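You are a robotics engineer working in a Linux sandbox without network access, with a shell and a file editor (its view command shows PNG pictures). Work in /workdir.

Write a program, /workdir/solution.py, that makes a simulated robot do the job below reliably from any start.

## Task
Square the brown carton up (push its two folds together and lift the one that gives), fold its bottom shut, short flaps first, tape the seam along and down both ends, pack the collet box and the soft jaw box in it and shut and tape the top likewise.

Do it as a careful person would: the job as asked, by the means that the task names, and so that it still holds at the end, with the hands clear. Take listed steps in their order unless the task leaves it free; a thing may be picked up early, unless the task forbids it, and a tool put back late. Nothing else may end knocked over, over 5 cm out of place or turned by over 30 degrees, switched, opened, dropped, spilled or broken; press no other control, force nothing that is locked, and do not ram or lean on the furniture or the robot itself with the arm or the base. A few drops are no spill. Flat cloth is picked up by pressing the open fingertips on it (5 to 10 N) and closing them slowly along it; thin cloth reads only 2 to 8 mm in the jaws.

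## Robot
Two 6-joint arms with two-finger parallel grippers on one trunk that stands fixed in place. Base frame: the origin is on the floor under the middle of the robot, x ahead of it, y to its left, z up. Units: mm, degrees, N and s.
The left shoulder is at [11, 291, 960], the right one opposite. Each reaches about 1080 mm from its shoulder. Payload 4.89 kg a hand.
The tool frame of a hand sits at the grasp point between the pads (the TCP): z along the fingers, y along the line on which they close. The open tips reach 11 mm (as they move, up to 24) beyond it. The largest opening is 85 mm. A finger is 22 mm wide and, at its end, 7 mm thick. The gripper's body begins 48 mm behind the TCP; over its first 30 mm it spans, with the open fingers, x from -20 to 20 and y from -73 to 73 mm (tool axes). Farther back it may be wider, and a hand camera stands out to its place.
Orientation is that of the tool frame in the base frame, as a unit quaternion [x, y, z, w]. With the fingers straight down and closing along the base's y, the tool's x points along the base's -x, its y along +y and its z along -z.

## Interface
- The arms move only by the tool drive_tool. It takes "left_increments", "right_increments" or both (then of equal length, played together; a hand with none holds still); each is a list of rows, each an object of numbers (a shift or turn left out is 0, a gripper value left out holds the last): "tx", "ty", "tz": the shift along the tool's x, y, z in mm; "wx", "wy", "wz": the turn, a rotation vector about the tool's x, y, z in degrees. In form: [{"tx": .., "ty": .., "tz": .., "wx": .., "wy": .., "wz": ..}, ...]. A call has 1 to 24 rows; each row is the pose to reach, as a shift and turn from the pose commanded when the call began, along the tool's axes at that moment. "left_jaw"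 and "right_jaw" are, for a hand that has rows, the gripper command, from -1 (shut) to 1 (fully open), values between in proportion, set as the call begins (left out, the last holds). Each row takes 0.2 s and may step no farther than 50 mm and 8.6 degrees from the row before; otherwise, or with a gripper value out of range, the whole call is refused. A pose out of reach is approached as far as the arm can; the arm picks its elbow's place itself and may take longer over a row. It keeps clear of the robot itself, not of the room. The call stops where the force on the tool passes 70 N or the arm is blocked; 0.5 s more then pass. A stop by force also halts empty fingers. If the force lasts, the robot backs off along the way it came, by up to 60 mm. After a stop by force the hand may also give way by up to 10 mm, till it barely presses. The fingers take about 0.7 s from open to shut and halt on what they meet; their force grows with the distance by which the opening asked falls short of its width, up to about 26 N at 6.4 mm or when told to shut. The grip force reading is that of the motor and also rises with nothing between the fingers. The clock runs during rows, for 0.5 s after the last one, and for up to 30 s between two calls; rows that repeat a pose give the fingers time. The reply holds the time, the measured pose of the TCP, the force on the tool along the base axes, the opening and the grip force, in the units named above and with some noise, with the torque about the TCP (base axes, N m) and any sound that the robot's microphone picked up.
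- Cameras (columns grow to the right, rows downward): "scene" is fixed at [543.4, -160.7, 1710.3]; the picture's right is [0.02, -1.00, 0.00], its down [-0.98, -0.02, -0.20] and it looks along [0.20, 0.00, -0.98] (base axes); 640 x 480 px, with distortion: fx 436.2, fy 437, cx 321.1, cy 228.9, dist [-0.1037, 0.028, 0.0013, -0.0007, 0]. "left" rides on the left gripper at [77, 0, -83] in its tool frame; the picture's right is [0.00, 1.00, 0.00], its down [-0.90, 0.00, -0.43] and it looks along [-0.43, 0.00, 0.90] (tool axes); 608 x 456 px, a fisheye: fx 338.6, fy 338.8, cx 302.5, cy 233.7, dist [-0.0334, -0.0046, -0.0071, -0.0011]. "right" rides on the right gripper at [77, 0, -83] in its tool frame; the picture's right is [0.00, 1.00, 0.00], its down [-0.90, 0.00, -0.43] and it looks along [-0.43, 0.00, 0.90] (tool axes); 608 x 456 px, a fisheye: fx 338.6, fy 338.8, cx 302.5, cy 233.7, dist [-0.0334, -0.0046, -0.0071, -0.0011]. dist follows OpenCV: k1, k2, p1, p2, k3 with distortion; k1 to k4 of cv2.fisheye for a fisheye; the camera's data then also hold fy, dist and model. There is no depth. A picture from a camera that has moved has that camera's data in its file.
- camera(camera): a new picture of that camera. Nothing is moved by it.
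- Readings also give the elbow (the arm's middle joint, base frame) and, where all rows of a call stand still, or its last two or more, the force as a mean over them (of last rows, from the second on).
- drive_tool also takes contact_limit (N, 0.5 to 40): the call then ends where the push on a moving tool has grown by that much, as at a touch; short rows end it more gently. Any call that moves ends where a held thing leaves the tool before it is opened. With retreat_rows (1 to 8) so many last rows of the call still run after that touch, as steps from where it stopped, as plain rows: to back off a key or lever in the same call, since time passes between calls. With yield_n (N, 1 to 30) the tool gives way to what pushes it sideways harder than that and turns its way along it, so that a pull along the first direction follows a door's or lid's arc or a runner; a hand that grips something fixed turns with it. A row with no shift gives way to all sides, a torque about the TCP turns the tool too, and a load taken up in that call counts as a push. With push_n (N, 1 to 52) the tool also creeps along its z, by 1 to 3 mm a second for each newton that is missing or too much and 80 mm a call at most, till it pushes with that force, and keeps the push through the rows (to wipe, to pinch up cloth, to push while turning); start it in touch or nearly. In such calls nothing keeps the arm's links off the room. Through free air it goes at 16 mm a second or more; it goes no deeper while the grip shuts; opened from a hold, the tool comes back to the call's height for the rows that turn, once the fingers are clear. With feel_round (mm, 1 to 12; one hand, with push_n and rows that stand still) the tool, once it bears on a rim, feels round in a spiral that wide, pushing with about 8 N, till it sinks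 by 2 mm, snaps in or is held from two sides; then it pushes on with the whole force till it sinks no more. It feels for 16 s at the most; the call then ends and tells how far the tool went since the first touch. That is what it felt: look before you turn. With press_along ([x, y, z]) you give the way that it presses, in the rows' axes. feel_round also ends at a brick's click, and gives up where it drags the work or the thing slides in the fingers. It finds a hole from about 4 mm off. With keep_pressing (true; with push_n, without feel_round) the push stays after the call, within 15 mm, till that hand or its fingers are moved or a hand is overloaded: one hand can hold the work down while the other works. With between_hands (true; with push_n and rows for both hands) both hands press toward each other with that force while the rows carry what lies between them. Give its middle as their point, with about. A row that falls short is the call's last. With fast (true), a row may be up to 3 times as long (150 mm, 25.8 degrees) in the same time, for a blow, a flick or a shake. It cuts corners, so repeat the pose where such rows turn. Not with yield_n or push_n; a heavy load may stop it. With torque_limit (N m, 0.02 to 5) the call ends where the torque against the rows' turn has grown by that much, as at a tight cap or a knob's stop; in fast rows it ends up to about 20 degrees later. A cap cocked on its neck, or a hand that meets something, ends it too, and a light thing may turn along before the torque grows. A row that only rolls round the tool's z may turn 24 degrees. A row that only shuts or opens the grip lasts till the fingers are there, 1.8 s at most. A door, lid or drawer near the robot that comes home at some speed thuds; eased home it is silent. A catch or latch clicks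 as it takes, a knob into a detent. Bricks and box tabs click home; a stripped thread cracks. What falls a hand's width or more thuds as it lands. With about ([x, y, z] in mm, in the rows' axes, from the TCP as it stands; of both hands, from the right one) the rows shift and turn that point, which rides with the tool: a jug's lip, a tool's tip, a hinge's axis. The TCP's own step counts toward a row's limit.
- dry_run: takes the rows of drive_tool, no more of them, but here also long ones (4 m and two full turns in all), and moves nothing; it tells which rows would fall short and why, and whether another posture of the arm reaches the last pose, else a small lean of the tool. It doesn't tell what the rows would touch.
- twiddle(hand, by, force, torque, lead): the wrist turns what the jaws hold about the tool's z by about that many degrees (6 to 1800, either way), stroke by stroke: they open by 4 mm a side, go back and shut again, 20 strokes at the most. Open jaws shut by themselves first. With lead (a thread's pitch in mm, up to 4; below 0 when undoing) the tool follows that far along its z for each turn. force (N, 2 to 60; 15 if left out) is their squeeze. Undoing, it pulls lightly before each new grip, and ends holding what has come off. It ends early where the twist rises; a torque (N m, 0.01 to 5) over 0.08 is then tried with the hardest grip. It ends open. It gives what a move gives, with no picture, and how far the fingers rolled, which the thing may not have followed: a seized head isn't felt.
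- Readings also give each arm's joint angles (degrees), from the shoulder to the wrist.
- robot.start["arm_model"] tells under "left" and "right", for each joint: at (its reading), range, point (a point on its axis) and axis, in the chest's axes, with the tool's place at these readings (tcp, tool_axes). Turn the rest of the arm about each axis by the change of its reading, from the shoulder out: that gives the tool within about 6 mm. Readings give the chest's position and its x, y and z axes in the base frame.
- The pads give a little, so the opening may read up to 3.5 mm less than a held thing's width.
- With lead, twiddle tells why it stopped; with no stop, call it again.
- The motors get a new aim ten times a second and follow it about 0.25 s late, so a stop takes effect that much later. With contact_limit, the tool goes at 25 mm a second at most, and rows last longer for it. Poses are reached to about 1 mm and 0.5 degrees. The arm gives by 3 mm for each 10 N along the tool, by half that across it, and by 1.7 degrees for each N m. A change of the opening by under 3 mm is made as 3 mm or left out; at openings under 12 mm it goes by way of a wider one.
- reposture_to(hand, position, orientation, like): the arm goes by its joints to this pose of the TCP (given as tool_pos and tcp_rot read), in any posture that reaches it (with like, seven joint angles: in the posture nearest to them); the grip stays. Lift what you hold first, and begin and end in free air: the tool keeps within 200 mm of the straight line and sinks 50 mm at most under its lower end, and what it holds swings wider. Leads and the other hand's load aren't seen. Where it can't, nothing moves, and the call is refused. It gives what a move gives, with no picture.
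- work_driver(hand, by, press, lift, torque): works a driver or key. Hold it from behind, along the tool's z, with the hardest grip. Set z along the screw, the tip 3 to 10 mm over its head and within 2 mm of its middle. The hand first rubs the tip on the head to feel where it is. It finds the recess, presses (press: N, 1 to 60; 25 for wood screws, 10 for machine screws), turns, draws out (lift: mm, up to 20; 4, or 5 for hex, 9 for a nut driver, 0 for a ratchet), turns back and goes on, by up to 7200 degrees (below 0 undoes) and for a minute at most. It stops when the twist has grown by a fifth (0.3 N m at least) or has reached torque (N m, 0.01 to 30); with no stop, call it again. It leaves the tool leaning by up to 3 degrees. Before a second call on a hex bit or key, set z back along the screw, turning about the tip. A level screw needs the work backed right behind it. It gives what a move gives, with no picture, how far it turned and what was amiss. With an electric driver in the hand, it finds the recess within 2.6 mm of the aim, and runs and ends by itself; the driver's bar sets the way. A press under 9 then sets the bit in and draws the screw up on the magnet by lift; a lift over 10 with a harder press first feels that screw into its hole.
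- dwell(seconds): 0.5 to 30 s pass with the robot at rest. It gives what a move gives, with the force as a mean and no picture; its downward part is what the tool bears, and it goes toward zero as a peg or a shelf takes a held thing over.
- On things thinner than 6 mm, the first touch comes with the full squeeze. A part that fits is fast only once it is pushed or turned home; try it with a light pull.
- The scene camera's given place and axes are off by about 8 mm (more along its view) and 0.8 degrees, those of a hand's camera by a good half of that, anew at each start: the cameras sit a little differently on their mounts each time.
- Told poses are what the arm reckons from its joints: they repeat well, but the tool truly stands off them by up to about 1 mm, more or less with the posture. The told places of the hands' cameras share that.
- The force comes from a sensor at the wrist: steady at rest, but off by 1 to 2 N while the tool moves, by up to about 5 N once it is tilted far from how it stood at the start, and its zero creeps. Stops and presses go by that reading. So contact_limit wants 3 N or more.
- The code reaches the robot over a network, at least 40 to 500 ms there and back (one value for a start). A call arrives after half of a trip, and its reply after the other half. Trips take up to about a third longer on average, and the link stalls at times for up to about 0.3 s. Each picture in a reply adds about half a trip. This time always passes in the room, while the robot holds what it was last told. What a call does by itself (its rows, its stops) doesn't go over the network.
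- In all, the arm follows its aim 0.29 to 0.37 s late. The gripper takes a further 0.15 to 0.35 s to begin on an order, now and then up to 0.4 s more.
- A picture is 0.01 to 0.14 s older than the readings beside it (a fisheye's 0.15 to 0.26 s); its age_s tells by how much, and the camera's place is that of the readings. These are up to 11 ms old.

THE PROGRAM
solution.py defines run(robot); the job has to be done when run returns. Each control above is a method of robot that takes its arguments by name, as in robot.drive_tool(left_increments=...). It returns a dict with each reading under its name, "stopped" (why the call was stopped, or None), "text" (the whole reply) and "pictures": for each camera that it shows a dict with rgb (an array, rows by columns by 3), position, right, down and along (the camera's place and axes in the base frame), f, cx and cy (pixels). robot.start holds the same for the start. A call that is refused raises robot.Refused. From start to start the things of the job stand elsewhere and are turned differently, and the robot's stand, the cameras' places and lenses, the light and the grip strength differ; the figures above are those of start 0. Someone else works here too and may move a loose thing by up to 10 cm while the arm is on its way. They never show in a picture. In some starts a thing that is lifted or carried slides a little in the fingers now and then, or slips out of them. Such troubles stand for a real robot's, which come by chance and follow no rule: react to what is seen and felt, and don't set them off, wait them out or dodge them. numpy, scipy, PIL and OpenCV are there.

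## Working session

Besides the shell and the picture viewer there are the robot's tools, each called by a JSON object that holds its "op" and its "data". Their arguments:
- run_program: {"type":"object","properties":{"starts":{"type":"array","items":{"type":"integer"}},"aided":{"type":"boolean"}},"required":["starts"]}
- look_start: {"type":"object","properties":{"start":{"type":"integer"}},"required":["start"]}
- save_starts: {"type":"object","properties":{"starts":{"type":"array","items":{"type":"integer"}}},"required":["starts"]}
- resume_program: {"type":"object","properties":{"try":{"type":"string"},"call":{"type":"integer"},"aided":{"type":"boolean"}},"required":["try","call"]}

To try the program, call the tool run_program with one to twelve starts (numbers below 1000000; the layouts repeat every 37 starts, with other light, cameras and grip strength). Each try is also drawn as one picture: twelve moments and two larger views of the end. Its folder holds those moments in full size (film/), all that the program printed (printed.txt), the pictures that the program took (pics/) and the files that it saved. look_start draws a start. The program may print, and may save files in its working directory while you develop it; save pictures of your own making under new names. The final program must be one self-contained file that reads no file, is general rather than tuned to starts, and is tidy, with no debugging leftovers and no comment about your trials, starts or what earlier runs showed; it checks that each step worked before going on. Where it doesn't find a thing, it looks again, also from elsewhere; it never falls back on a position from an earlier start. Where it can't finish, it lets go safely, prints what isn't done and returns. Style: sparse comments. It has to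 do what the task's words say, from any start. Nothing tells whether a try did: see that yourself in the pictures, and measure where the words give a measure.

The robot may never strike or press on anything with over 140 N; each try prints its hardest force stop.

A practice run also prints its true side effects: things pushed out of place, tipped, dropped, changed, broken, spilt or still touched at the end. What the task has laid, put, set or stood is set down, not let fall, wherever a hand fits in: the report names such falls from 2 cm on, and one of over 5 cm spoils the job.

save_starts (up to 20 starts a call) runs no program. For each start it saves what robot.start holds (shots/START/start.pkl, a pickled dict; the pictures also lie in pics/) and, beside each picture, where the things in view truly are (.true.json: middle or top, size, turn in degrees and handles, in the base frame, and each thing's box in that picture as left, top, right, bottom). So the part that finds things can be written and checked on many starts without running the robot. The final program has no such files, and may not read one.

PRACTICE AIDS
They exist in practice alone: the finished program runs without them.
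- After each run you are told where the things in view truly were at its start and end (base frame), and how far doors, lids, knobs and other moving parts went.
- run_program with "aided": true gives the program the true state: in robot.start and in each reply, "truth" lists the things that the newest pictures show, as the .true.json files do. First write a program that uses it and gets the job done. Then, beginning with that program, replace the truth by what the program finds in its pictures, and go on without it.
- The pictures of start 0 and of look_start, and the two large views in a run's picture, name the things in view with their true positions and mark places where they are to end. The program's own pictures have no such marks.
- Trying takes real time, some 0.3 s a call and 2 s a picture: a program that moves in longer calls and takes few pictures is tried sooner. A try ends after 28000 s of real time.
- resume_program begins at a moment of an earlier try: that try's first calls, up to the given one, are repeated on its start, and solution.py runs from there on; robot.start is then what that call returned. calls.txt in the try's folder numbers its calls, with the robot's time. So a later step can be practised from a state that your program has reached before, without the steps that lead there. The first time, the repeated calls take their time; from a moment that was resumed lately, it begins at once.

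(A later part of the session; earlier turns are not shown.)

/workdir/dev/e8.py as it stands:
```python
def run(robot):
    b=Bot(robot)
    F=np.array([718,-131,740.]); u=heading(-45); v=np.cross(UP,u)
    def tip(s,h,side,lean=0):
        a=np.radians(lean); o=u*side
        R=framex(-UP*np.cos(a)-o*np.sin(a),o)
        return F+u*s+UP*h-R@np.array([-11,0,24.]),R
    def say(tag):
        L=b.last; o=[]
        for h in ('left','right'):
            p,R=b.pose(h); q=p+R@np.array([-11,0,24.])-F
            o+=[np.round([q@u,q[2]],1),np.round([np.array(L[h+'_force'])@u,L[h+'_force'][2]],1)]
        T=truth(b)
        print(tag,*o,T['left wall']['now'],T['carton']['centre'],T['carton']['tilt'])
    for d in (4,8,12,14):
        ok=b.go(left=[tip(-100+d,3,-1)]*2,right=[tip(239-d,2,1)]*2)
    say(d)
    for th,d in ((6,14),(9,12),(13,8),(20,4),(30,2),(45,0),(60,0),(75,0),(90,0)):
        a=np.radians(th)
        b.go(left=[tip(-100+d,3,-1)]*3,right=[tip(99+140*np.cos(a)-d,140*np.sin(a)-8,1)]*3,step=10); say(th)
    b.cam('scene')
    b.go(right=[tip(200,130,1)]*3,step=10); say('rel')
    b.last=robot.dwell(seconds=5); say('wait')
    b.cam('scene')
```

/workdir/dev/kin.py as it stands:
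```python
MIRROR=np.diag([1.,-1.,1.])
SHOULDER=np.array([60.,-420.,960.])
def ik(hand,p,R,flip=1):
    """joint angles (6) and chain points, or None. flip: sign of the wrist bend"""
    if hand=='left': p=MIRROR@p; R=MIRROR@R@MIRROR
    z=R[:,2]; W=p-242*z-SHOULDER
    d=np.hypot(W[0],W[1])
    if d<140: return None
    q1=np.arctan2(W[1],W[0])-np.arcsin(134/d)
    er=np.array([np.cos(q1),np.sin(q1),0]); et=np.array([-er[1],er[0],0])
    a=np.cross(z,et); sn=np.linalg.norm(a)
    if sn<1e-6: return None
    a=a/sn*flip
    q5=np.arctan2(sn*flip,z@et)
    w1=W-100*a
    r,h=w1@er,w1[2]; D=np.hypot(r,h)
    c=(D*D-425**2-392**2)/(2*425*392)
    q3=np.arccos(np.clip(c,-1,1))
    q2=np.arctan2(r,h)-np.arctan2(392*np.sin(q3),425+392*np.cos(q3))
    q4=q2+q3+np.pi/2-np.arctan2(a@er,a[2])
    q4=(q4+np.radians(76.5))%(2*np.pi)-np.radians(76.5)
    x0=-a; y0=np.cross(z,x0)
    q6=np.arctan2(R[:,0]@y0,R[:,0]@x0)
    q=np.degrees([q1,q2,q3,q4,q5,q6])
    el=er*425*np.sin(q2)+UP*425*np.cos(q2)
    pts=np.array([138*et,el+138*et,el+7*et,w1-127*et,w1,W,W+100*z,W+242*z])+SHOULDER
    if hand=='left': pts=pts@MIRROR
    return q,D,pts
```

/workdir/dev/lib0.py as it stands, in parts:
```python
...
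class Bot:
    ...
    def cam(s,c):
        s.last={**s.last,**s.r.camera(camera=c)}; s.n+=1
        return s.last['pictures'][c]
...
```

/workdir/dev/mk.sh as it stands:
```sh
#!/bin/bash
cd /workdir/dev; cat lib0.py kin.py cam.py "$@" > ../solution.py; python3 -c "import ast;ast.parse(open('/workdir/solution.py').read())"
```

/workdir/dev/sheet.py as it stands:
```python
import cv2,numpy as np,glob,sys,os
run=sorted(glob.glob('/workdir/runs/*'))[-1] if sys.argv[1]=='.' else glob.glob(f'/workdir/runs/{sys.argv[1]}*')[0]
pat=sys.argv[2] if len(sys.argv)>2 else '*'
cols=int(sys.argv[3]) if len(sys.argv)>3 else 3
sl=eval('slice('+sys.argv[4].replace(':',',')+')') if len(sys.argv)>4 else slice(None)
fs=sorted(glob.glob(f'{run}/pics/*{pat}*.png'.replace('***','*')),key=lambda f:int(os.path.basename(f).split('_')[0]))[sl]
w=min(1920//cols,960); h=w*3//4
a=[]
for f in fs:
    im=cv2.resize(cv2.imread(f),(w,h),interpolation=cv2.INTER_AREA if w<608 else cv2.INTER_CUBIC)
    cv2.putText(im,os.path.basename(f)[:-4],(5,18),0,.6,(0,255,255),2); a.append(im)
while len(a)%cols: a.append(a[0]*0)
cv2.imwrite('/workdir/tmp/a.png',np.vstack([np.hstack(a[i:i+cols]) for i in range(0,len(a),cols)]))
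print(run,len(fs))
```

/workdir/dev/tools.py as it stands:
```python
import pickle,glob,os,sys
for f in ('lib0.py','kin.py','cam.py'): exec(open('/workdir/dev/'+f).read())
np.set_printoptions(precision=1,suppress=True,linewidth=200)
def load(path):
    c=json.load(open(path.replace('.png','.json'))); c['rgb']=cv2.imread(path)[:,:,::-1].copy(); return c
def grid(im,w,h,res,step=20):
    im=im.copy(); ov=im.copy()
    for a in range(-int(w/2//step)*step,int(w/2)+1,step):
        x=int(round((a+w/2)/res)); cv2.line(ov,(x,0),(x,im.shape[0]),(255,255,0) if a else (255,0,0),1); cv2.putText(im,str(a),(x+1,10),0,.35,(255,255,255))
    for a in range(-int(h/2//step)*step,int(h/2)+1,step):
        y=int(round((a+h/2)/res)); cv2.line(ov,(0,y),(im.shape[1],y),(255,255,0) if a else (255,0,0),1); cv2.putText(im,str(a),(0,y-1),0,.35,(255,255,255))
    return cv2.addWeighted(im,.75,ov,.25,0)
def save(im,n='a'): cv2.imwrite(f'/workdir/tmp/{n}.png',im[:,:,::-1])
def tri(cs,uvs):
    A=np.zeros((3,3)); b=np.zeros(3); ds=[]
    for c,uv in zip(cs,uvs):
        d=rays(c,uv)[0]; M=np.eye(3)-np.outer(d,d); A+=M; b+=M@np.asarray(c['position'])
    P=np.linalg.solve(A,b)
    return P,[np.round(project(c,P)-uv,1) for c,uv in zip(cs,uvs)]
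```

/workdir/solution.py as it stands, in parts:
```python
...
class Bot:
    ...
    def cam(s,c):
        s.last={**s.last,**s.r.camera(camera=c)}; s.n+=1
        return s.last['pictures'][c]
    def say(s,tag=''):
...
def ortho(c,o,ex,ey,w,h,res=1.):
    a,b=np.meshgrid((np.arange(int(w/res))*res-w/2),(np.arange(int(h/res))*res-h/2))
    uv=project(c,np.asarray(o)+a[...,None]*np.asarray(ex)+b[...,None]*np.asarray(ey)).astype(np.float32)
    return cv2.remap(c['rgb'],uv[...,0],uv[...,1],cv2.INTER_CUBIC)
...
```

{"op": "resume_program", "data": {"try": "runs/010_start20", "call": 3, "aided": true}}

```text
start 20: the program ran to its end; ended at 39 s after 17 calls; force stops 0; side effects: none; picture: runs/012_start20/film.png
truly, at the start (base frame, mm): brown carton middle [718.0, -131.0, 742.0], turned -45.0 degrees; collet box middle [503.0, 51.0, 758.0], turned 139.0 degrees; brown carton inside top [686.0, -162.0, 813.0], turned -45.0 degrees; soft jaw box middle [669.0, 106.0, 760.0], turned 47.0 degrees; brown carton back bottom flap middle [756.0, -291.0, 751.0], turned to 0.0 degrees (shut 90.0, open 0.0); brown carton front bottom flap middle [657.0, -192.0, 742.0], turned to 0.0 degrees (shut 90.0, open 0.0); brown carton back wall middle [817.0, -230.0, 751.0], turned to 178.0 degrees (shut 90.0, open 0.0); brown carton left bottom flap middle [638.0, -168.0, 748.0], turned to 0.0 degrees (shut 90.0, open 0.0); brown carton left wall middle [696.0, -110.0, 748.0], turned to 2.0 degrees (shut 90.0, open 0.0); brown carton back top flap middle [878.0, -169.0, 751.0], turned to 0.0 degrees (shut 90.0, open 0.0); brown carton left top flap middle [755.0, -51.0, 748.0], turned to 0.0 degrees (shut 90.0, open 0.0); red tape gun middle [1004.0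, -376.0, 769.0], turned 55.0 degrees; leaflet middle [1003.0, 56.0, 873.0], turned -45.0 degrees
truly, at the end (base frame, mm): brown carton middle [720.0, -133.0, 742.0], turned -45.0 degrees; collet box middle [503.0, 51.0, 758.0], turned 139.0 degrees; brown carton inside top [688.0, -164.0, 813.0], turned -45.0 degrees; soft jaw box middle [669.0, 106.0, 760.0], turned 47.0 degrees; brown carton left wall middle [684.0, -97.0, 794.0], turned to 43.9 degrees (shut 90.0, open 0.0); brown carton left bottom flap middle [626.0, -155.0, 794.0], turned to 0.0 degrees (shut 90.0, open 0.0); brown carton left top flap middle [743.0, -39.0, 794.0], turned to 0.0 degrees (shut 90.0, open 0.0); brown carton right wall middle [827.0, -240.0, 791.0], turned to 43.9 degrees (shut 90.0, open 0.0); brown carton back wall middle [791.0, -204.0, 843.0], turned to 136.1 degrees (shut 90.0, open 0.0); brown carton right top flap middle [885.0, -182.0, 791.0], turned to -0.0 degrees (shut 90.0, open 0.0); brown carton right bottom flap middle [769.0, -298.0, 791.0], turned to -0.0 degrees (shut 90.0, open 0.0); brown carton front bottom flap middle [659.0, -194.0, 742.0], turned to 0.3 degrees (shut 90.0, open 0.0); brown carton front top flap middle [781.0, -72.0, 742.0], turned to 0.0 degrees (shut 90.0, open 0.0); brown carton back top flap middle [852.0, -143.0, 843.0], turned to 0.0 degrees (shut 90.0, open 0.0); brown carton back bottom flap middle [730.0, -265.0, 843.0], turned to 0.0 degrees (shut 90.0, open 0.0); red tape gun middle [1004.0, -376.0, 769.0], turned 55.0 degrees
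truly, parts that move: brown carton back bottom flap turns from 90 (shut) to 0 (open) degrees: 0 at the start, 0 to 0 on the way, 0 at the end; brown carton front bottom flap turns from 90 (shut) to 0 (open) degrees: 0 at the start, 0 to 0.3 on the way, 0.3 at the end; brown carton back wall turns from 90 (shut) to 0 (open) degrees: 178 at the start, 83 to 178 on the way, 136.1 at the end; brown carton left bottom flap turns from 90 (shut) to 0 (open) degrees: 0 at the start, 0 to 0 on the way, 0 at the end; brown carton left wall turns from 90 (shut) to 0 (open) degrees: 2 at the start, 2 to 97 on the way, 43.9 at the end; brown carton back top flap turns from 90 (shut) to 0 (open) degrees: 0 at the start, 0 to 0 on the way, 0 at the end; brown carton left top flap turns from 90 (shut) to 0 (open) degrees: 0 at the start, 0 to 0 on the way, 0 at the end; brown carton front top flap turns from 90 (shut) to 0 (open) degrees: 0 at the start, 0 to 0 on the way, 0 at the end
14 [-98.4   1.9] [-41.4   7.7] [240.9   7.4] [40.2  0.5] 4.1 [718.0, -132.0, 742.0] 0
6 [-98.3   1.9] [-41.    7.4] [240.8  11.6] [40.4  1.3] 5.9 [719.0, -132.0, 742.0] 0
9 [-98.4   1.9] [-34.6   7.8] [239.5  19.1] [35.4  2.4] 9.0 [719.0, -132.0, 742.0] 0
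13 [-99.1   1.9] [-24.4   3.2] [237.9  27.7] [25.2  2.5] 12.6 [718.0, -132.0, 742.0] 0
20 [-100.    2.] [-15.1   1.8] [233.4  42.6] [17.6  2.5] 18.8 [718.0, -131.0, 742.0] 0
30 [-101.2    1.9] [-11.2   0.6] [223.5  64.9] [12.1  2.8] 28.7 [717.0, -131.0, 742.0] 0
45 [-101.8    1.4] [-6.1  0. ] [199.7  92.2] [6.4 1.1] 45.7 [718.0, -131.0, 742.0] 0
60 [-100.9    1.8] [-3.5 -0.5] [169.4 113.3] [ 4.  -0.1] 62.5 [719.0, -132.0, 742.0] 0
75 [-103.3    4.3] [-21.8   3.1] [142.5 128.8] [21.8  0.8] 77.0 [725.0, -138.0, 743.0] 1
90 [-122.4    3.1] [-41.1  12.3] [114.6 135.8] [42.3  1.5] 97.0 [739.0, -154.0, 745.0] 2
rel [-99.6   2.8] [-0.5 -0.1] [200. 130.] [ 1.2 -0.4] 43.9 [720.0, -133.0, 742.0] 0
wait [-99.7   2.8] [-0.6  0. ] [200.  130.1] [ 1.2 -0.5] 43.9 [720.0, -133.0, 742.0] 0
```

```bash
cd /workdir/dev
cat > t.py <<'E'
exec(open('tools.py').read())
ims=[]
for s in range(37):
    d=pickle.load(open(f'../shots/{s}/start.pkl','rb'))
    c=d['pictures']['scene']; res=3.5
    im=ortho(c,[780,-60,740],[0,-1,0],[-1,0,0],1100,1100,res).copy()
    f=lambda x,y:(int((-60-y+550)/res),int((780-x+550)/res))
    for y in (420,-420): cv2.circle(im,f(60,y),int(920/res),(255,0,0),1)
    cv2.drawMarker(im,f(650,0),(255,0,255),0,10)
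    cv2.putText(im,str(s),(5,22),0,.8,(255,255,0),2); ims.append(im)
ims+=[ims[0]*0]*5
save(np.vstack([np.hstack(ims[i*7:i*7+7]) for i in range(6)]))
E
python3 t.py
```

```text
(no output)
```

View /workdir/tmp/a.png

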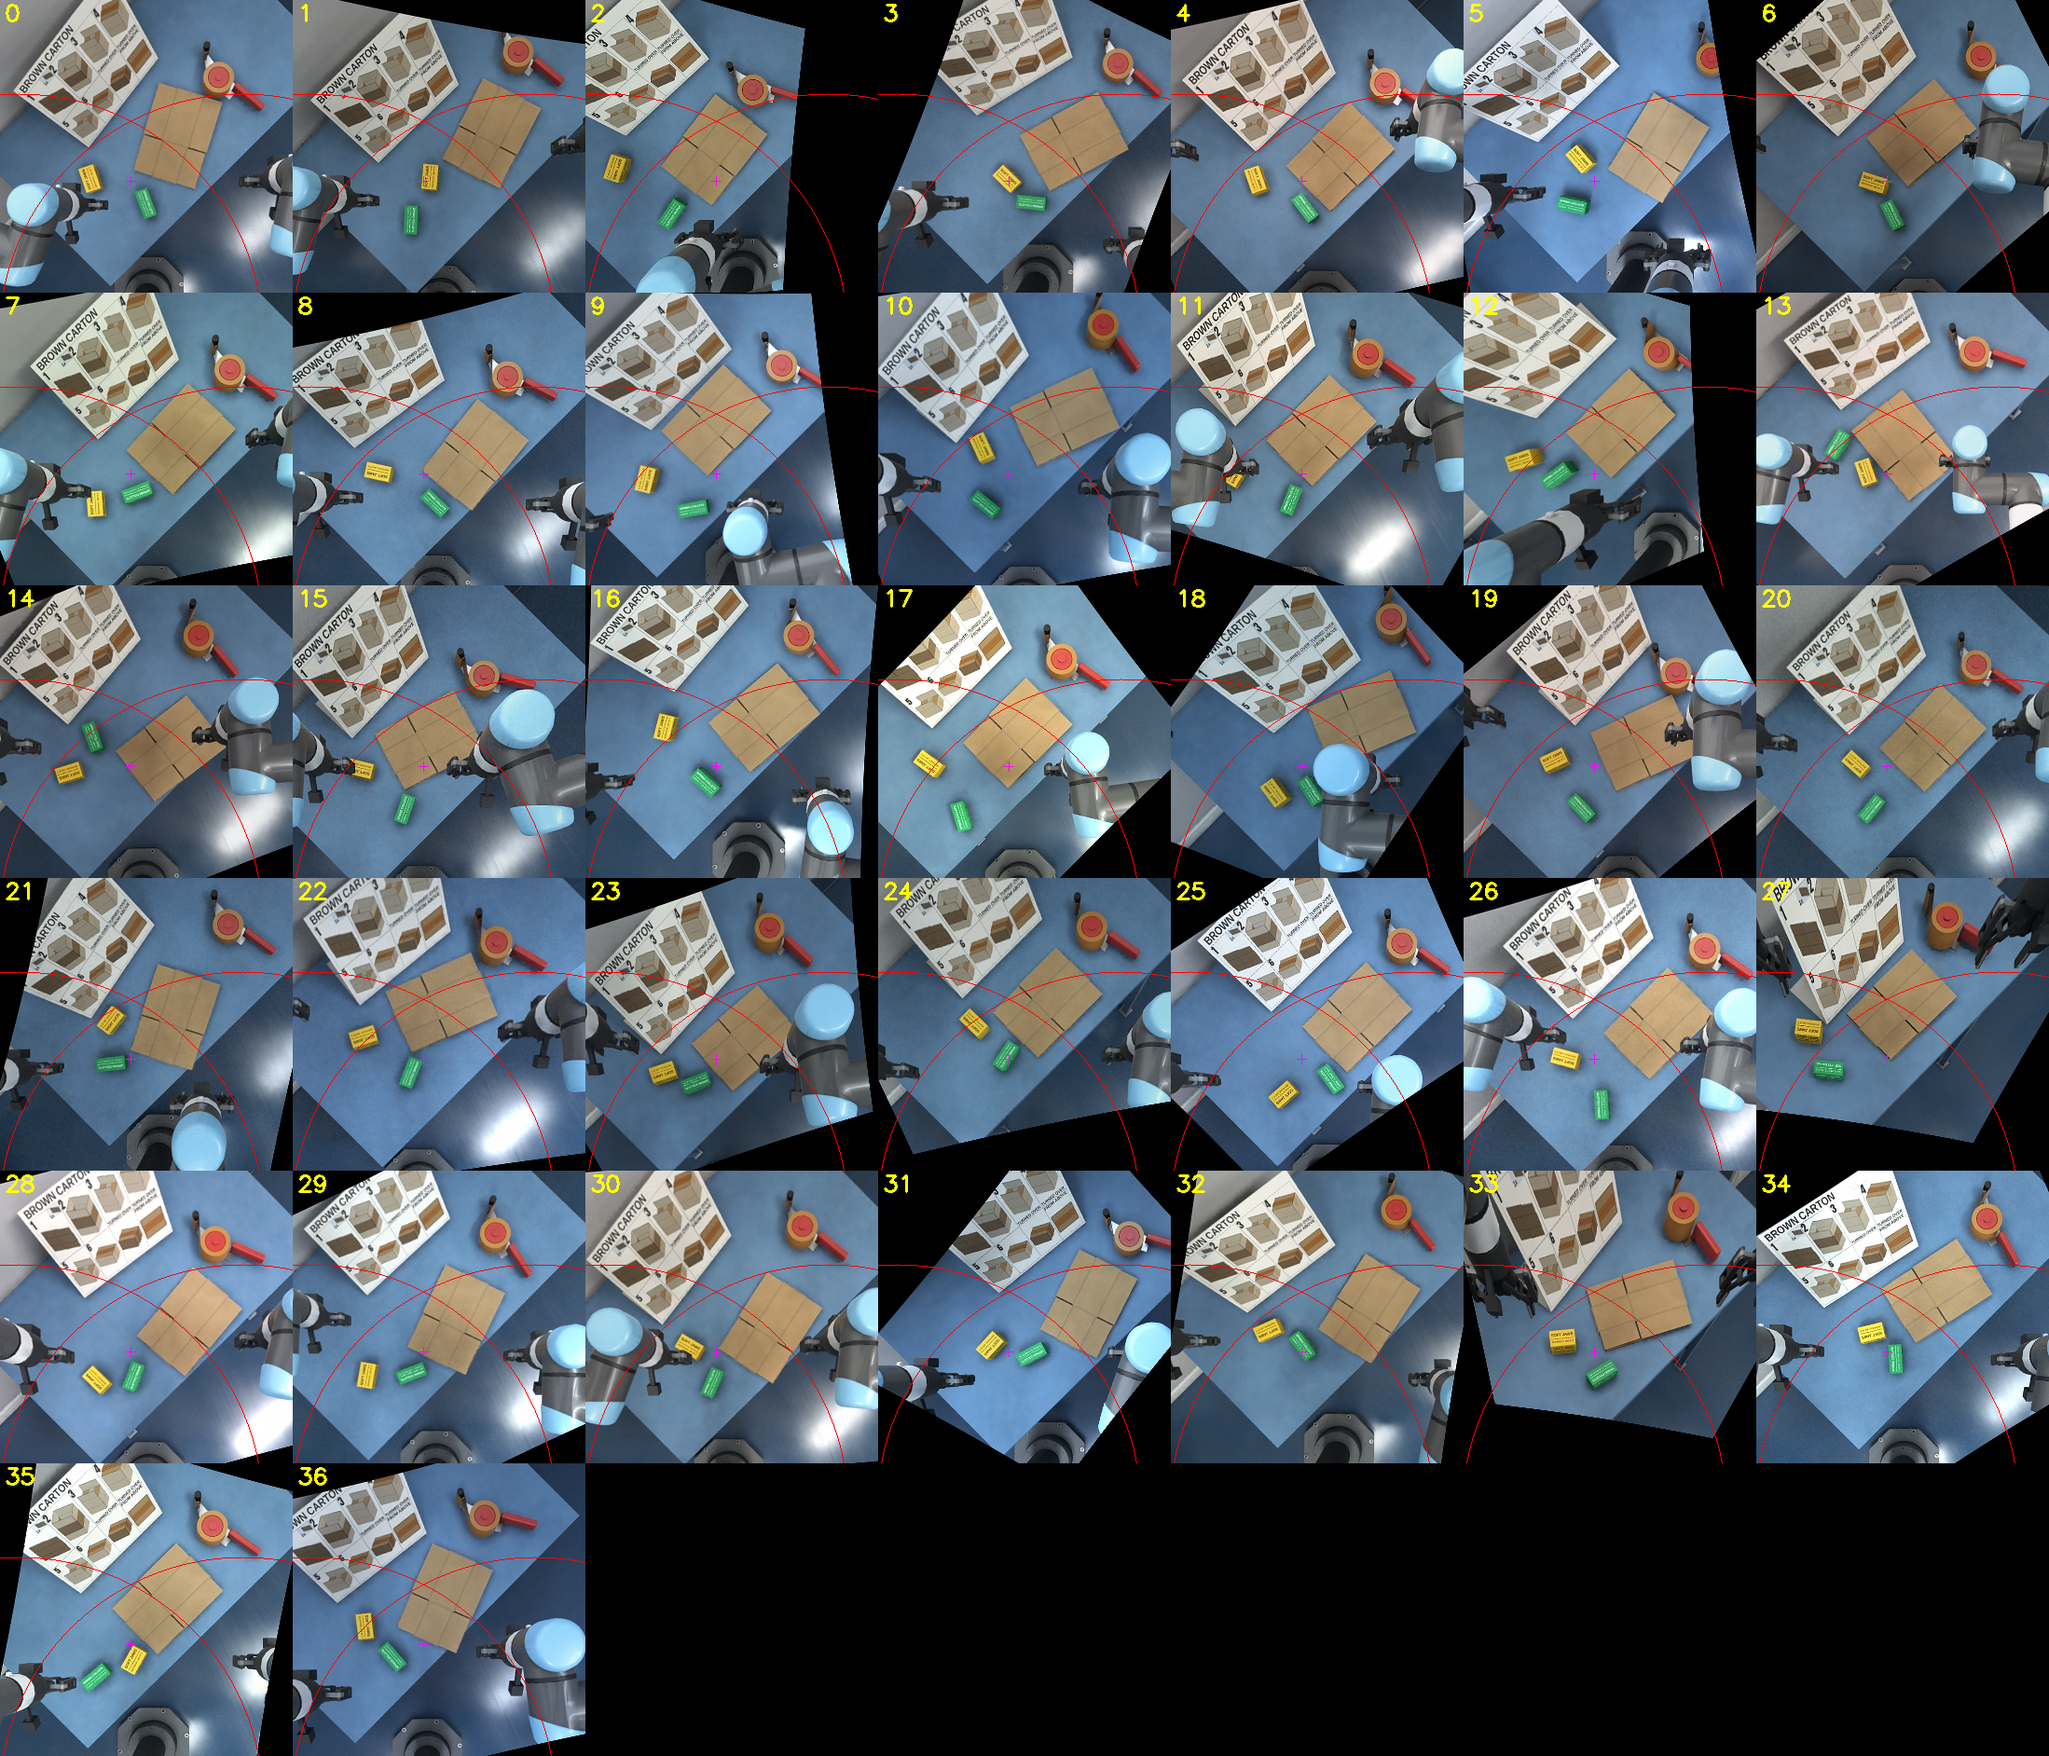

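```bash
cd /workdir/dev && cat > base.py <<'E'
import numpy as np
import cv2
from scipy.spatial.transform import Rotation

UP = np.array([0., 0., 1.])
HANDS = ('left', 'right')
TIP = 23.5          # shut fingertips beyond the TCP


class Trouble(Exception):
    pass


# ---------------------------------------------------------------- geometry

def unit(v):
    v = np.asarray(v, float)
    return v / np.linalg.norm(v)


def cosd(a):
    return np.cos(np.radians(a))


def sind(a):
    return np.sin(np.radians(a))


def heading(yaw):
    return np.array([cosd(yaw), sind(yaw), 0.])


def wrap(angle, period=360):
    return (angle + period / 2) % period - period / 2


def turn(axis, angle):
    return Rotation.from_rotvec(unit(axis) * np.radians(angle)).as_matrix()


def axes(z, x):
    z = unit(z)
    x = unit(x - z * (x @ z))
    return np.column_stack([x, np.cross(z, x), z])


def leaning(side, lean):
    """Tool axes with the wrist leaning toward `side` and the camera on that side."""
    return axes(-UP * cosd(lean) - side * sind(lean), side * cosd(lean) - UP * sind(lean))


def placed(point, R, offset):
    """The pose that puts the tool point `offset` at `point`."""
    return np.asarray(point, float) - R @ np.asarray(offset, float), R


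def shifted(pose, by):
    return pose[0] + by, pose[1]


def angle_between(A, B):
    return np.degrees(Rotation.from_matrix(A.T @ B).magnitude())


# ---------------------------------------------------------------- kinematics

MIRROR = np.diag([1., -1., 1.])
SHOULDER = np.array([60., -420., 960.])
UPPER, FORE, SIDE, WRIST, HAND = 425., 392., 134., 100., 242.
LIMITS = np.array([[-170, 170], [-95, 112], [2, 164], [-66, 273], [0, 170], [-175, 175]], float)


def solve(hand, pose):
    """Joint angles, the stretch from shoulder to wrist, and the points of the arm."""
    p, R = pose
    if hand == 'left':
        p, R = MIRROR @ p, MIRROR @ R @ MIRROR
    z = R[:, 2]
    w = p - HAND * z - SHOULDER
    q1 = np.arctan2(w[1], w[0]) - np.arcsin(min(1., SIDE / np.hypot(w[0], w[1])))
    out = np.array([np.cos(q1), np.sin(q1), 0.])
    side = np.cross(UP, out)
    link = unit(np.cross(z, side) + 1e-9)
    w1 = w - WRIST * link
    stretch = np.hypot(w1 @ out, w1[2])
    q3 = np.arccos(np.clip((stretch ** 2 - UPPER ** 2 - FORE ** 2) / (2 * UPPER * FORE), -1, 1))
    q2 = np.arctan2(w1 @ out, w1[2]) - np.arctan2(FORE * np.sin(q3), UPPER + FORE * np.cos(q3))
    q4 = q2 + q3 + np.pi / 2 - np.arctan2(link @ out, link[2])
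    q5 = np.arccos(np.clip(z @ side, -1, 1))
    q6 = np.arctan2(R[:, 0] @ np.cross(link, z), -R[:, 0] @ link)
    q = np.degrees([q1, q2, q3, q4, q5, q6])
    q[3] = wrap(q[3] - 103.5) + 103.5
    elbow = UPPER * (out * np.sin(q2) + UP * np.cos(q2))
    points = SHOULDER + np.array([138 * side, elbow + 138 * side, elbow + 7 * side, w1 - 127 * side,
                                  w1, w, w + WRIST * z, w + HAND * z])
    return q, stretch, points @ MIRROR if hand == 'left' else points


def tool_axes(hand, q):
    out = heading(q[0])
    side = np.cross(UP, out)
    pitch = q[1] + q[2] + 90 - q[3]
    link = out * sind(pitch) + UP * cosd(pitch)
    z = cosd(q[4]) * side + sind(q[4]) * np.cross(side, link)
    R = axes(z, -cosd(q[5]) * link + sind(q[5]) * np.cross(link, z))
    return MIRROR @ R @ MIRROR if hand == 'left' else R


def slack(hand, pose):
    """Positive where the arm reaches the pose; about degrees or mm to spare."""
    q, stretch, _ = solve(hand, pose)
    return min((q - LIMITS[:, 0]).min(), (LIMITS[:, 1] - q).min(), q[4] - 8, UPPER + FORE - 2 - stretch)


def swing(hand, start, goal):
    """A straight path whose turn follows the joints, so that none passes its end."""
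    qa, qb = solve(hand, start)[0], solve(hand, goal)[0]
    n = int(max(np.abs(qb - qa)[3:].max() / 12, angle_between(start[1], goal[1]) / 12)) + 1
    return [(start[0] + (goal[0] - start[0]) * s, tool_axes(hand, qa + (qb - qa) * s))
            for s in np.arange(1, n) / n] + [goal]


# ---------------------------------------------------------------- the arms

class Arms:
    def __init__(self, robot):
        self.robot = robot
        self.read = dict(robot.start)
        self.aim = {h: self.pose(h) for h in HANDS}
        self.zero = {h: np.zeros(3) for h in HANDS}

    def pose(self, hand):
        return (np.array(self.read[hand + '_tool_pos'], float),
                Rotation.from_quat(self.read[hand + '_tcp_rot']).as_matrix())

    def point(self, hand, offset):
        p, R = self.pose(hand)
        return p + R @ np.asarray(offset, float)

    def force(self, hand):
        return np.array(self.read[hand + '_force'], float) - self.zero[hand]

    def width(self, hand):
        return float(self.read[hand + '_width'])

    def wait(self, seconds=.5):
        self.read.update(self.robot.dwell(seconds=seconds))

    def tare(self, *hands):
        self.wait()
        for h in hands:
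            self.zero[h] = np.array(self.read[h + '_force'], float)

    def picture(self, camera):
        self.read.update(self.robot.camera(camera=camera))
        return self.read['pictures'][camera]

    def rows(self, paths, step, twist):
        at = dict(self.aim)
        rows = {h: [] for h in paths}
        for i in range(max(len(p) for p in paths.values())):
            to = {h: p[min(i, len(p) - 1)] for h, p in paths.items()}
            n = max(max(np.linalg.norm(to[h][0] - at[h][0]) / step, angle_between(at[h][1], to[h][1]) / twist)
                    for h in paths)
            n = int(n - 1e-6) + 1
            for h in paths:
                spin = Rotation.from_matrix(at[h][1].T @ to[h][1]).as_rotvec()
                rows[h] += [(at[h][0] + (to[h][0] - at[h][0]) * s, at[h][1] @ Rotation.from_rotvec(spin * s).as_matrix())
                            for s in np.arange(1, n + 1) / n]
                at[h] = to[h]
        return rows

    def move(self, left=None, right=None, step=30., twist=7., jaws=None, **options):
        """Drives through poses; jaws are openings in mm. False if stopped or fallen short."""
        paths = {h: p if isinstance(p, list) else [p] for h, p in zip(HANDS, (left, right)) if p is not None}
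        rows = self.rows(paths, step, twist)
        for first in range(0, len(next(iter(rows.values()))), 24):
            call = dict(options)
            for h in rows:
                p0, R0 = self.aim[h]
                call[h + '_increments'] = [
                    dict(zip(('tx', 'ty', 'tz', 'wx', 'wy', 'wz'), map(float, [
                        *(R0.T @ (p - p0)), *Rotation.from_matrix(R0.T @ R).as_rotvec(degrees=True)])))
                    for p, R in rows[h][first:first + 24]]
                if jaws and h in jaws:
                    call[h + '_jaw'] = float(np.clip(jaws[h] / 42.5 - 1, -1, 1))
            reply = self.robot.drive_tool(**call)
            self.read.update(reply)
            short = [h for h in rows if any(k.startswith(h + ' hand') for k in reply)]
            DEBUG(self, reply, rows, short)
            for h in rows:
                self.aim[h] = self.pose(h) if reply['stopped'] or h in short else rows[h][first:first + 24][-1]
            if reply['stopped'] or short:
                return False
        return True

    def grip(self, rows=3, **jaws):
        self.move(jaws=jaws, **{h: [self.aim[h]] * rows for h in jaws})

    def travel(self, height, jaws=None, step=45., **goals):
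        """Up to `height`, across and down to the goals."""
        paths = {}
        for h, goal in goals.items():
            start = self.aim[h]
            a = shifted(start, UP * max(0., height - start[0][2]))
            b = shifted(goal, UP * max(0., height - goal[0][2]))
            paths[h] = a, swing(h, a, b), goal
        n = max(len(p[1]) for p in paths.values())
        paths = {h: [a] + [mid[(i * len(mid)) // n] for i in range(n)] + [goal] for h, (a, mid, goal) in paths.items()}
        return self.move(jaws=jaws, step=step, twist=8., **paths)
E
cat > dbg.py <<'E'

# ---- dev only
np.set_printoptions(precision=1,suppress=True,linewidth=200)
NCALL=[0]
def DEBUG(arms,reply,rows,short):
    if reply['stopped'] and 'as much as was asked' not in reply['stopped']: print('  STOP t',reply['clock'],reply['stopped'][:110])
    for k in reply:
        if ' hand' in k or 'sound' in k or 'heard' in k or 'tape' in k: print('  MSG t',reply['clock'],k[:60],str(reply[k])[:170])
def truth(b): return {t['name'].replace('brown carton ','').replace('brown ',''):t for t in b.read.get('truth',[])}
def angles(b):
    T=truth(b); c=T.get('carton',{})
    return ' '.join(f"{''.join(w[0] for w in k.split())}={t['now']:.0f}" for k,t in sorted(T.items()) if 'now' in t)+f" c={c.get('centre')} y={c.get('yaw')} t={c.get('tilt')}".replace('.0','')
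def say(b,tag,a=None):
    a=heading(-45) if a is None else a
    M=np.array([a,np.cross(UP,a),UP])
    print(tag,'t',b.read['clock'],'FL',M@b.force('left'),'FR',M@b.force('right'),angles(b))
E
cat > mk.sh <<'E'
#!/bin/bash
cd /workdir/dev; cat base.py cam.py dbg.py "$@" > ../solution.py; python3 -c "import ast;ast.parse(open('/workdir/solution.py').read())"
E
sed -i "s/for f in ('lib0.py','kin.py','cam.py')/import json\nfor f in ('base.py','cam.py','dbg.py')/" tools.py
cat > e9.py <<'E'
def run(robot):
    b=Arms(robot)
    T=truth(b); F=np.array(T['carton']['centre']); F[2]=740; u=heading(T['carton']['yaw']); v=np.cross(UP,u)
    def L(s,h,lean=0): return placed(F+u*s+UP*(h+22*sind(lean)),leaning(-u,lean),[-11,0,TIP])
    def R(s,h,lean=0): return placed(F+u*s+UP*h,leaning(u,lean),[-11,0,TIP])
    print(slack('left',L(-100,2,50)),slack('right',R(250,2)))
    b.travel(900,left=L(-112,30),right=R(252,30),jaws={'left':0,'right':0})
    b.move(left=L(-104,3),right=R(243,2),step=12)
    b.move(left=[L(-86,3)]*2,right=[R(225,2)]*2,step=5); b.picture('scene'); say(b,'sq')
    tab=((6,14,0),(9,12,0),(13,8,0),(20,4,0),(30,2,0),(40,0,10),(50,0,25),(60,0,40),(70,0,50),(90,0,50),(105,0,50),(120,0,50))
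    def step(th,d,lean):
        r=140 if th<45 else 140-min(14,(th-45)*.5)
        back=0 if not lean else min(22*sind(lean)*cosd(th)/sind(th),0)
        return L(-100+d+back,3,lean),R(99+r*cosd(th)-d,r*sind(th)-8*cosd(th)*(th<90))
    for t in tab:
        l,r=step(*t); b.move(left=l,right=r,step=8); say(b,t[0])
    b.move(right=[step(th,0,50)[1] for th in (105,90,75,60)]+[R(200,120)],step=15); say(b,'rel')
    b.picture('scene'); b.picture('left')
    b.tare('right')
    b.travel(930,right=R(90,150))
    b.move(right=R(90,100),contact_limit=4,step=10); say(b,'touch'); print(b.point('right',[-11,0,TIP])-F)
E
./mk.sh e9.py
```

```text
(no output)
```

{"op": "run_program", "data": {"starts": [17], "aided": true}}

```text
start 17: the program ran to its end; ended at 38 s after 23 calls; force stops 0; side effects: spares carton left is still touched; picture: runs/013_start17/film.png
truly, at the start (base frame, mm): brown carton middle [718.0, 11.0, 742.0], turned -45.0 degrees; collet box middle [460.0, 163.0, 758.0], turned 17.0 degrees; brown carton inside top [686.0, -21.0, 813.0], turned -45.0 degrees; soft jaw box middle [651.0, 279.0, 760.0], turned 53.0 degrees; brown carton back bottom flap middle [756.0, -149.0, 751.0], turned to 0.0 degrees (shut 90.0, open 0.0); brown carton front bottom flap middle [657.0, -50.0, 742.0], turned to 0.0 degrees (shut 90.0, open 0.0); brown carton left bottom flap middle [638.0, -26.0, 748.0], turned to 0.0 degrees (shut 90.0, open 0.0); brown carton back wall middle [817.0, -88.0, 751.0], turned to 178.0 degrees (shut 90.0, open 0.0); brown carton left wall middle [696.0, 32.0, 748.0], turned to 2.0 degrees (shut 90.0, open 0.0); brown carton back top flap middle [878.0, -27.0, 751.0], turned to 0.0 degrees (shut 90.0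, open 0.0); brown carton left top flap middle [755.0, 90.0, 748.0], turned to 0.0 degrees (shut 90.0, open 0.0); brown carton front top flap middle [779.0, 72.0, 742.0], turned to 0.0 degrees (shut 90.0, open 0.0)
truly, at the end (base frame, mm): brown carton middle [711.0, 17.0, 749.0], turned -45.0 degrees; collet box middle [460.0, 163.0, 758.0], turned 17.0 degrees; soft jaw box middle [651.0, 279.0, 760.0], turned 53.0 degrees; brown carton back wall middle [767.0, -39.0, 869.0], turned to 119.8 degrees (shut 90.0, open 0.0); brown carton left wall middle [668.0, 61.0, 817.0], turned to 60.2 degrees (shut 90.0, open 0.0); brown carton back top flap middle [828.0, 22.0, 869.0], turned to 0.0 degrees (shut 90.0, open 0.0); brown carton back bottom flap middle [706.0, -100.0, 869.0], turned to 0.0 degrees (shut 90.0, open 0.0); brown carton right wall middle [811.0, -83.0, 801.0], turned to 60.2 degrees (shut 90.0, open 0.0); brown carton left top flap middle [726.0, 119.0, 817.0], turned to 0.0 degrees (shut 90.0, open 0.0); brown carton left bottom flap middle [609.0, 2.0, 817.0], turned to 0.0 degrees (shut 90.0, open 0.0); brown carton right top flap middle [869.0, -24.0, 801.0], turned to -0.0 degrees (shut 90.0, open 0.0); brown carton right bottom flap middle [752.0, -141.0, 801.0], turned to -0.0 degrees (shut 90.0, open 0.0); brown carton front top flap middle [773.0, 78.0, 749.0], turned to 0.0 degrees (shut 90.0, open 0.0); brown carton front bottom flap middle [650.0, -44.0, 749.0], turned to 0.0 degrees (shut 90.0, open 0.0); red tape gun middle [1004.0, -235.0, 769.0], turned 55.0 degrees; leaflet middle [1003.0, 197.0, 873.0], turned -45.0 degrees
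truly, parts that move: brown carton back bottom flap turns from 90 (shut) to 0 (open) degrees: 0 at the start, 0 to 0 on the way, 0 at the end; brown carton front bottom flap turns from 90 (shut) to 0 (open) degrees: 0 at the start, 0 to 0 on the way, 0 at the end; brown carton left bottom flap turns from 90 (shut) to 0 (open) degrees: 0 at the start, 0 to 0 on the way, 0 at the end; brown carton back wall turns from 90 (shut) to 0 (open) degrees: 178 at the start, 56.3 to 178 on the way, 119.8 at the end; brown carton left wall turns from 90 (shut) to 0 (open) degrees: 2 at the start, 2 to 123.7 on the way, 60.2 at the end; brown carton back top flap turns from 90 (shut) to 0 (open) degrees: 0 at the start, 0 to 0 on the way, 0 at the end; brown carton left top flap turns from 90 (shut) to 0 (open) degrees: 0 at the start, 0 to 0 on the way, 0 at the end; brown carton front top flap turns from 90 (shut) to 0 (open) degrees: 0 at the start, 0 to 0 on the way, 0 at the end
42.50986304230756 37.493017737730575
sq t 11.1 FL [-39.2   1.    8.4] FR [36.8  1.1  0.6] bbf=0 btf=0 bw=176 fbf=0 ftf=0 lbf=0 ltf=0 lw=4 c=[718, 9, 742] y=-45 t=0
6 t 12.2 FL [-39.    1.3   8.3] FR [39.   0.8  1.1] bbf=0 btf=0 bw=175 fbf=0 ftf=0 lbf=0 ltf=0 lw=5 c=[718, 9, 742] y=-45 t=0
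9 t 13.1 FL [-33.4  -0.5   6.3] FR [32.8  0.4  2.3] bbf=0 btf=0 bw=171 fbf=0 ftf=0 lbf=0 ltf=0 lw=9 c=[718, 9, 742] y=-45 t=0
13 t 14.3 FL [-22.3   0.    3.5] FR [23.6 -0.8  2.6] bbf=0 btf=0 bw=168 fbf=0 ftf=0 lbf=0 ltf=0 lw=12 c=[718, 9, 742] y=-45 t=0
20 t 15.6 FL [-13.5   0.4   1.8] FR [15.9  0.5  2.1] bbf=0 btf=0 bw=161 fbf=0 ftf=0 lbf=0 ltf=0 lw=19 c=[718, 10, 742] y=-45 t=0
30 t 17.2 FL [-10.    0.4   0.4] FR [12.   0.4  3.1] bbf=0 btf=0 bw=151 fbf=0 ftf=0 lbf=0 ltf=0 lw=29 c=[717, 10, 742] y=-45 t=0
40 t 18.7 FL [-5.8  0.6 -2.1] FR [7.  0.6 1.8] bbf=0 btf=0 bw=140 fbf=0 ftf=0 lbf=0 ltf=0 lw=40 c=[716, 11, 743] y=-45 t=1
50 t 20.3 FL [-4.9  1.  -1.6] FR [5.5 0.7 2.8] bbf=0 btf=0 bw=127 fbf=0 ftf=0 lbf=0 ltf=0 lw=53 c=[716, 11, 746] y=-45 t=2
60 t 21.9 FL [-3.2  1.1 -1.4] FR [2.8 0.4 0.9] bbf=0 btf=0 bw=114 fbf=0 ftf=0 lbf=0 ltf=0 lw=66 c=[717, 11, 749] y=-45 t=4
70 t 23.2 FL [-2.4  1.3 -0.2] FR [2.8 0.2 0.6] bbf=0 btf=0 bw=102 fbf=0 ftf=0 lbf=0 ltf=0 lw=78 c=[717, 11, 750] y=-45 t=5
90 t 25.2 FL [-1.7  1.  -0.1] FR [1.8 0.3 0.3] bbf=0 btf=0 bw=84 fbf=0 ftf=0 lbf=0 ltf=0 lw=96 c=[717, 11, 753] y=-45 t=4
105 t 27.0 FL [-1.5  0.6  0. ] FR [1.6 0.6 1. ] bbf=0 btf=0 bw=70 fbf=0 ftf=0 lbf=0 ltf=0 lw=110 c=[714, 14, 753] y=-45 t=5
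120 t 28.7 FL [-1.5  1.2 -0.4] FR [ 3.  -0.4  1.8] bbf=0 btf=0 bw=56 fbf=0 ftf=0 lbf=0 ltf=0 lw=124 c=[710, 18, 752] y=-45 t=6
rel t 32.5 FL [ 0.2  1.1 -0.3] FR [0.  0.6 0. ] bbf=0 btf=0 bw=117 fbf=0 ftf=0 lbf=0 ltf=0 lw=63 c=[710, 17, 750] y=-45 t=5
  MSG t 37.7 stopped in row 3 (right hand) the force on the tool changed by as much as was asked; the commanded pose now lies on the row's line, as far along as the tool got
touch t 37.7 FL [ 0.1  1.1 -0.3] FR [0.5 0.2 0.2] bbf=0 btf=0 bw=120 fbf=0 ftf=0 lbf=0 ltf=0 lw=60 rbf=-0 rtf=-0 c=[711, 17, 749] y=-45 t=4
[ 64.2 -64.1 130.9]
```

```bash
cd /workdir; ls; ls dev runs
```

```text
dev
pics
runs
shots
solution.py
start0
tmp
dev:
base.py
cam.py
dbg.py
e1.py
e2.py
e3.py
e4.py
e5.py
e6.py
e7.py
e8.py
e9.py
kin.py
lib0.py
mk.sh
sheet.py
t.py
tools.py

runs:
002_start1
004_start20
005_start4
006_start4
007_start4
008_start4
009_start20
010_start20
011_start20
012_start20
013_start17
```

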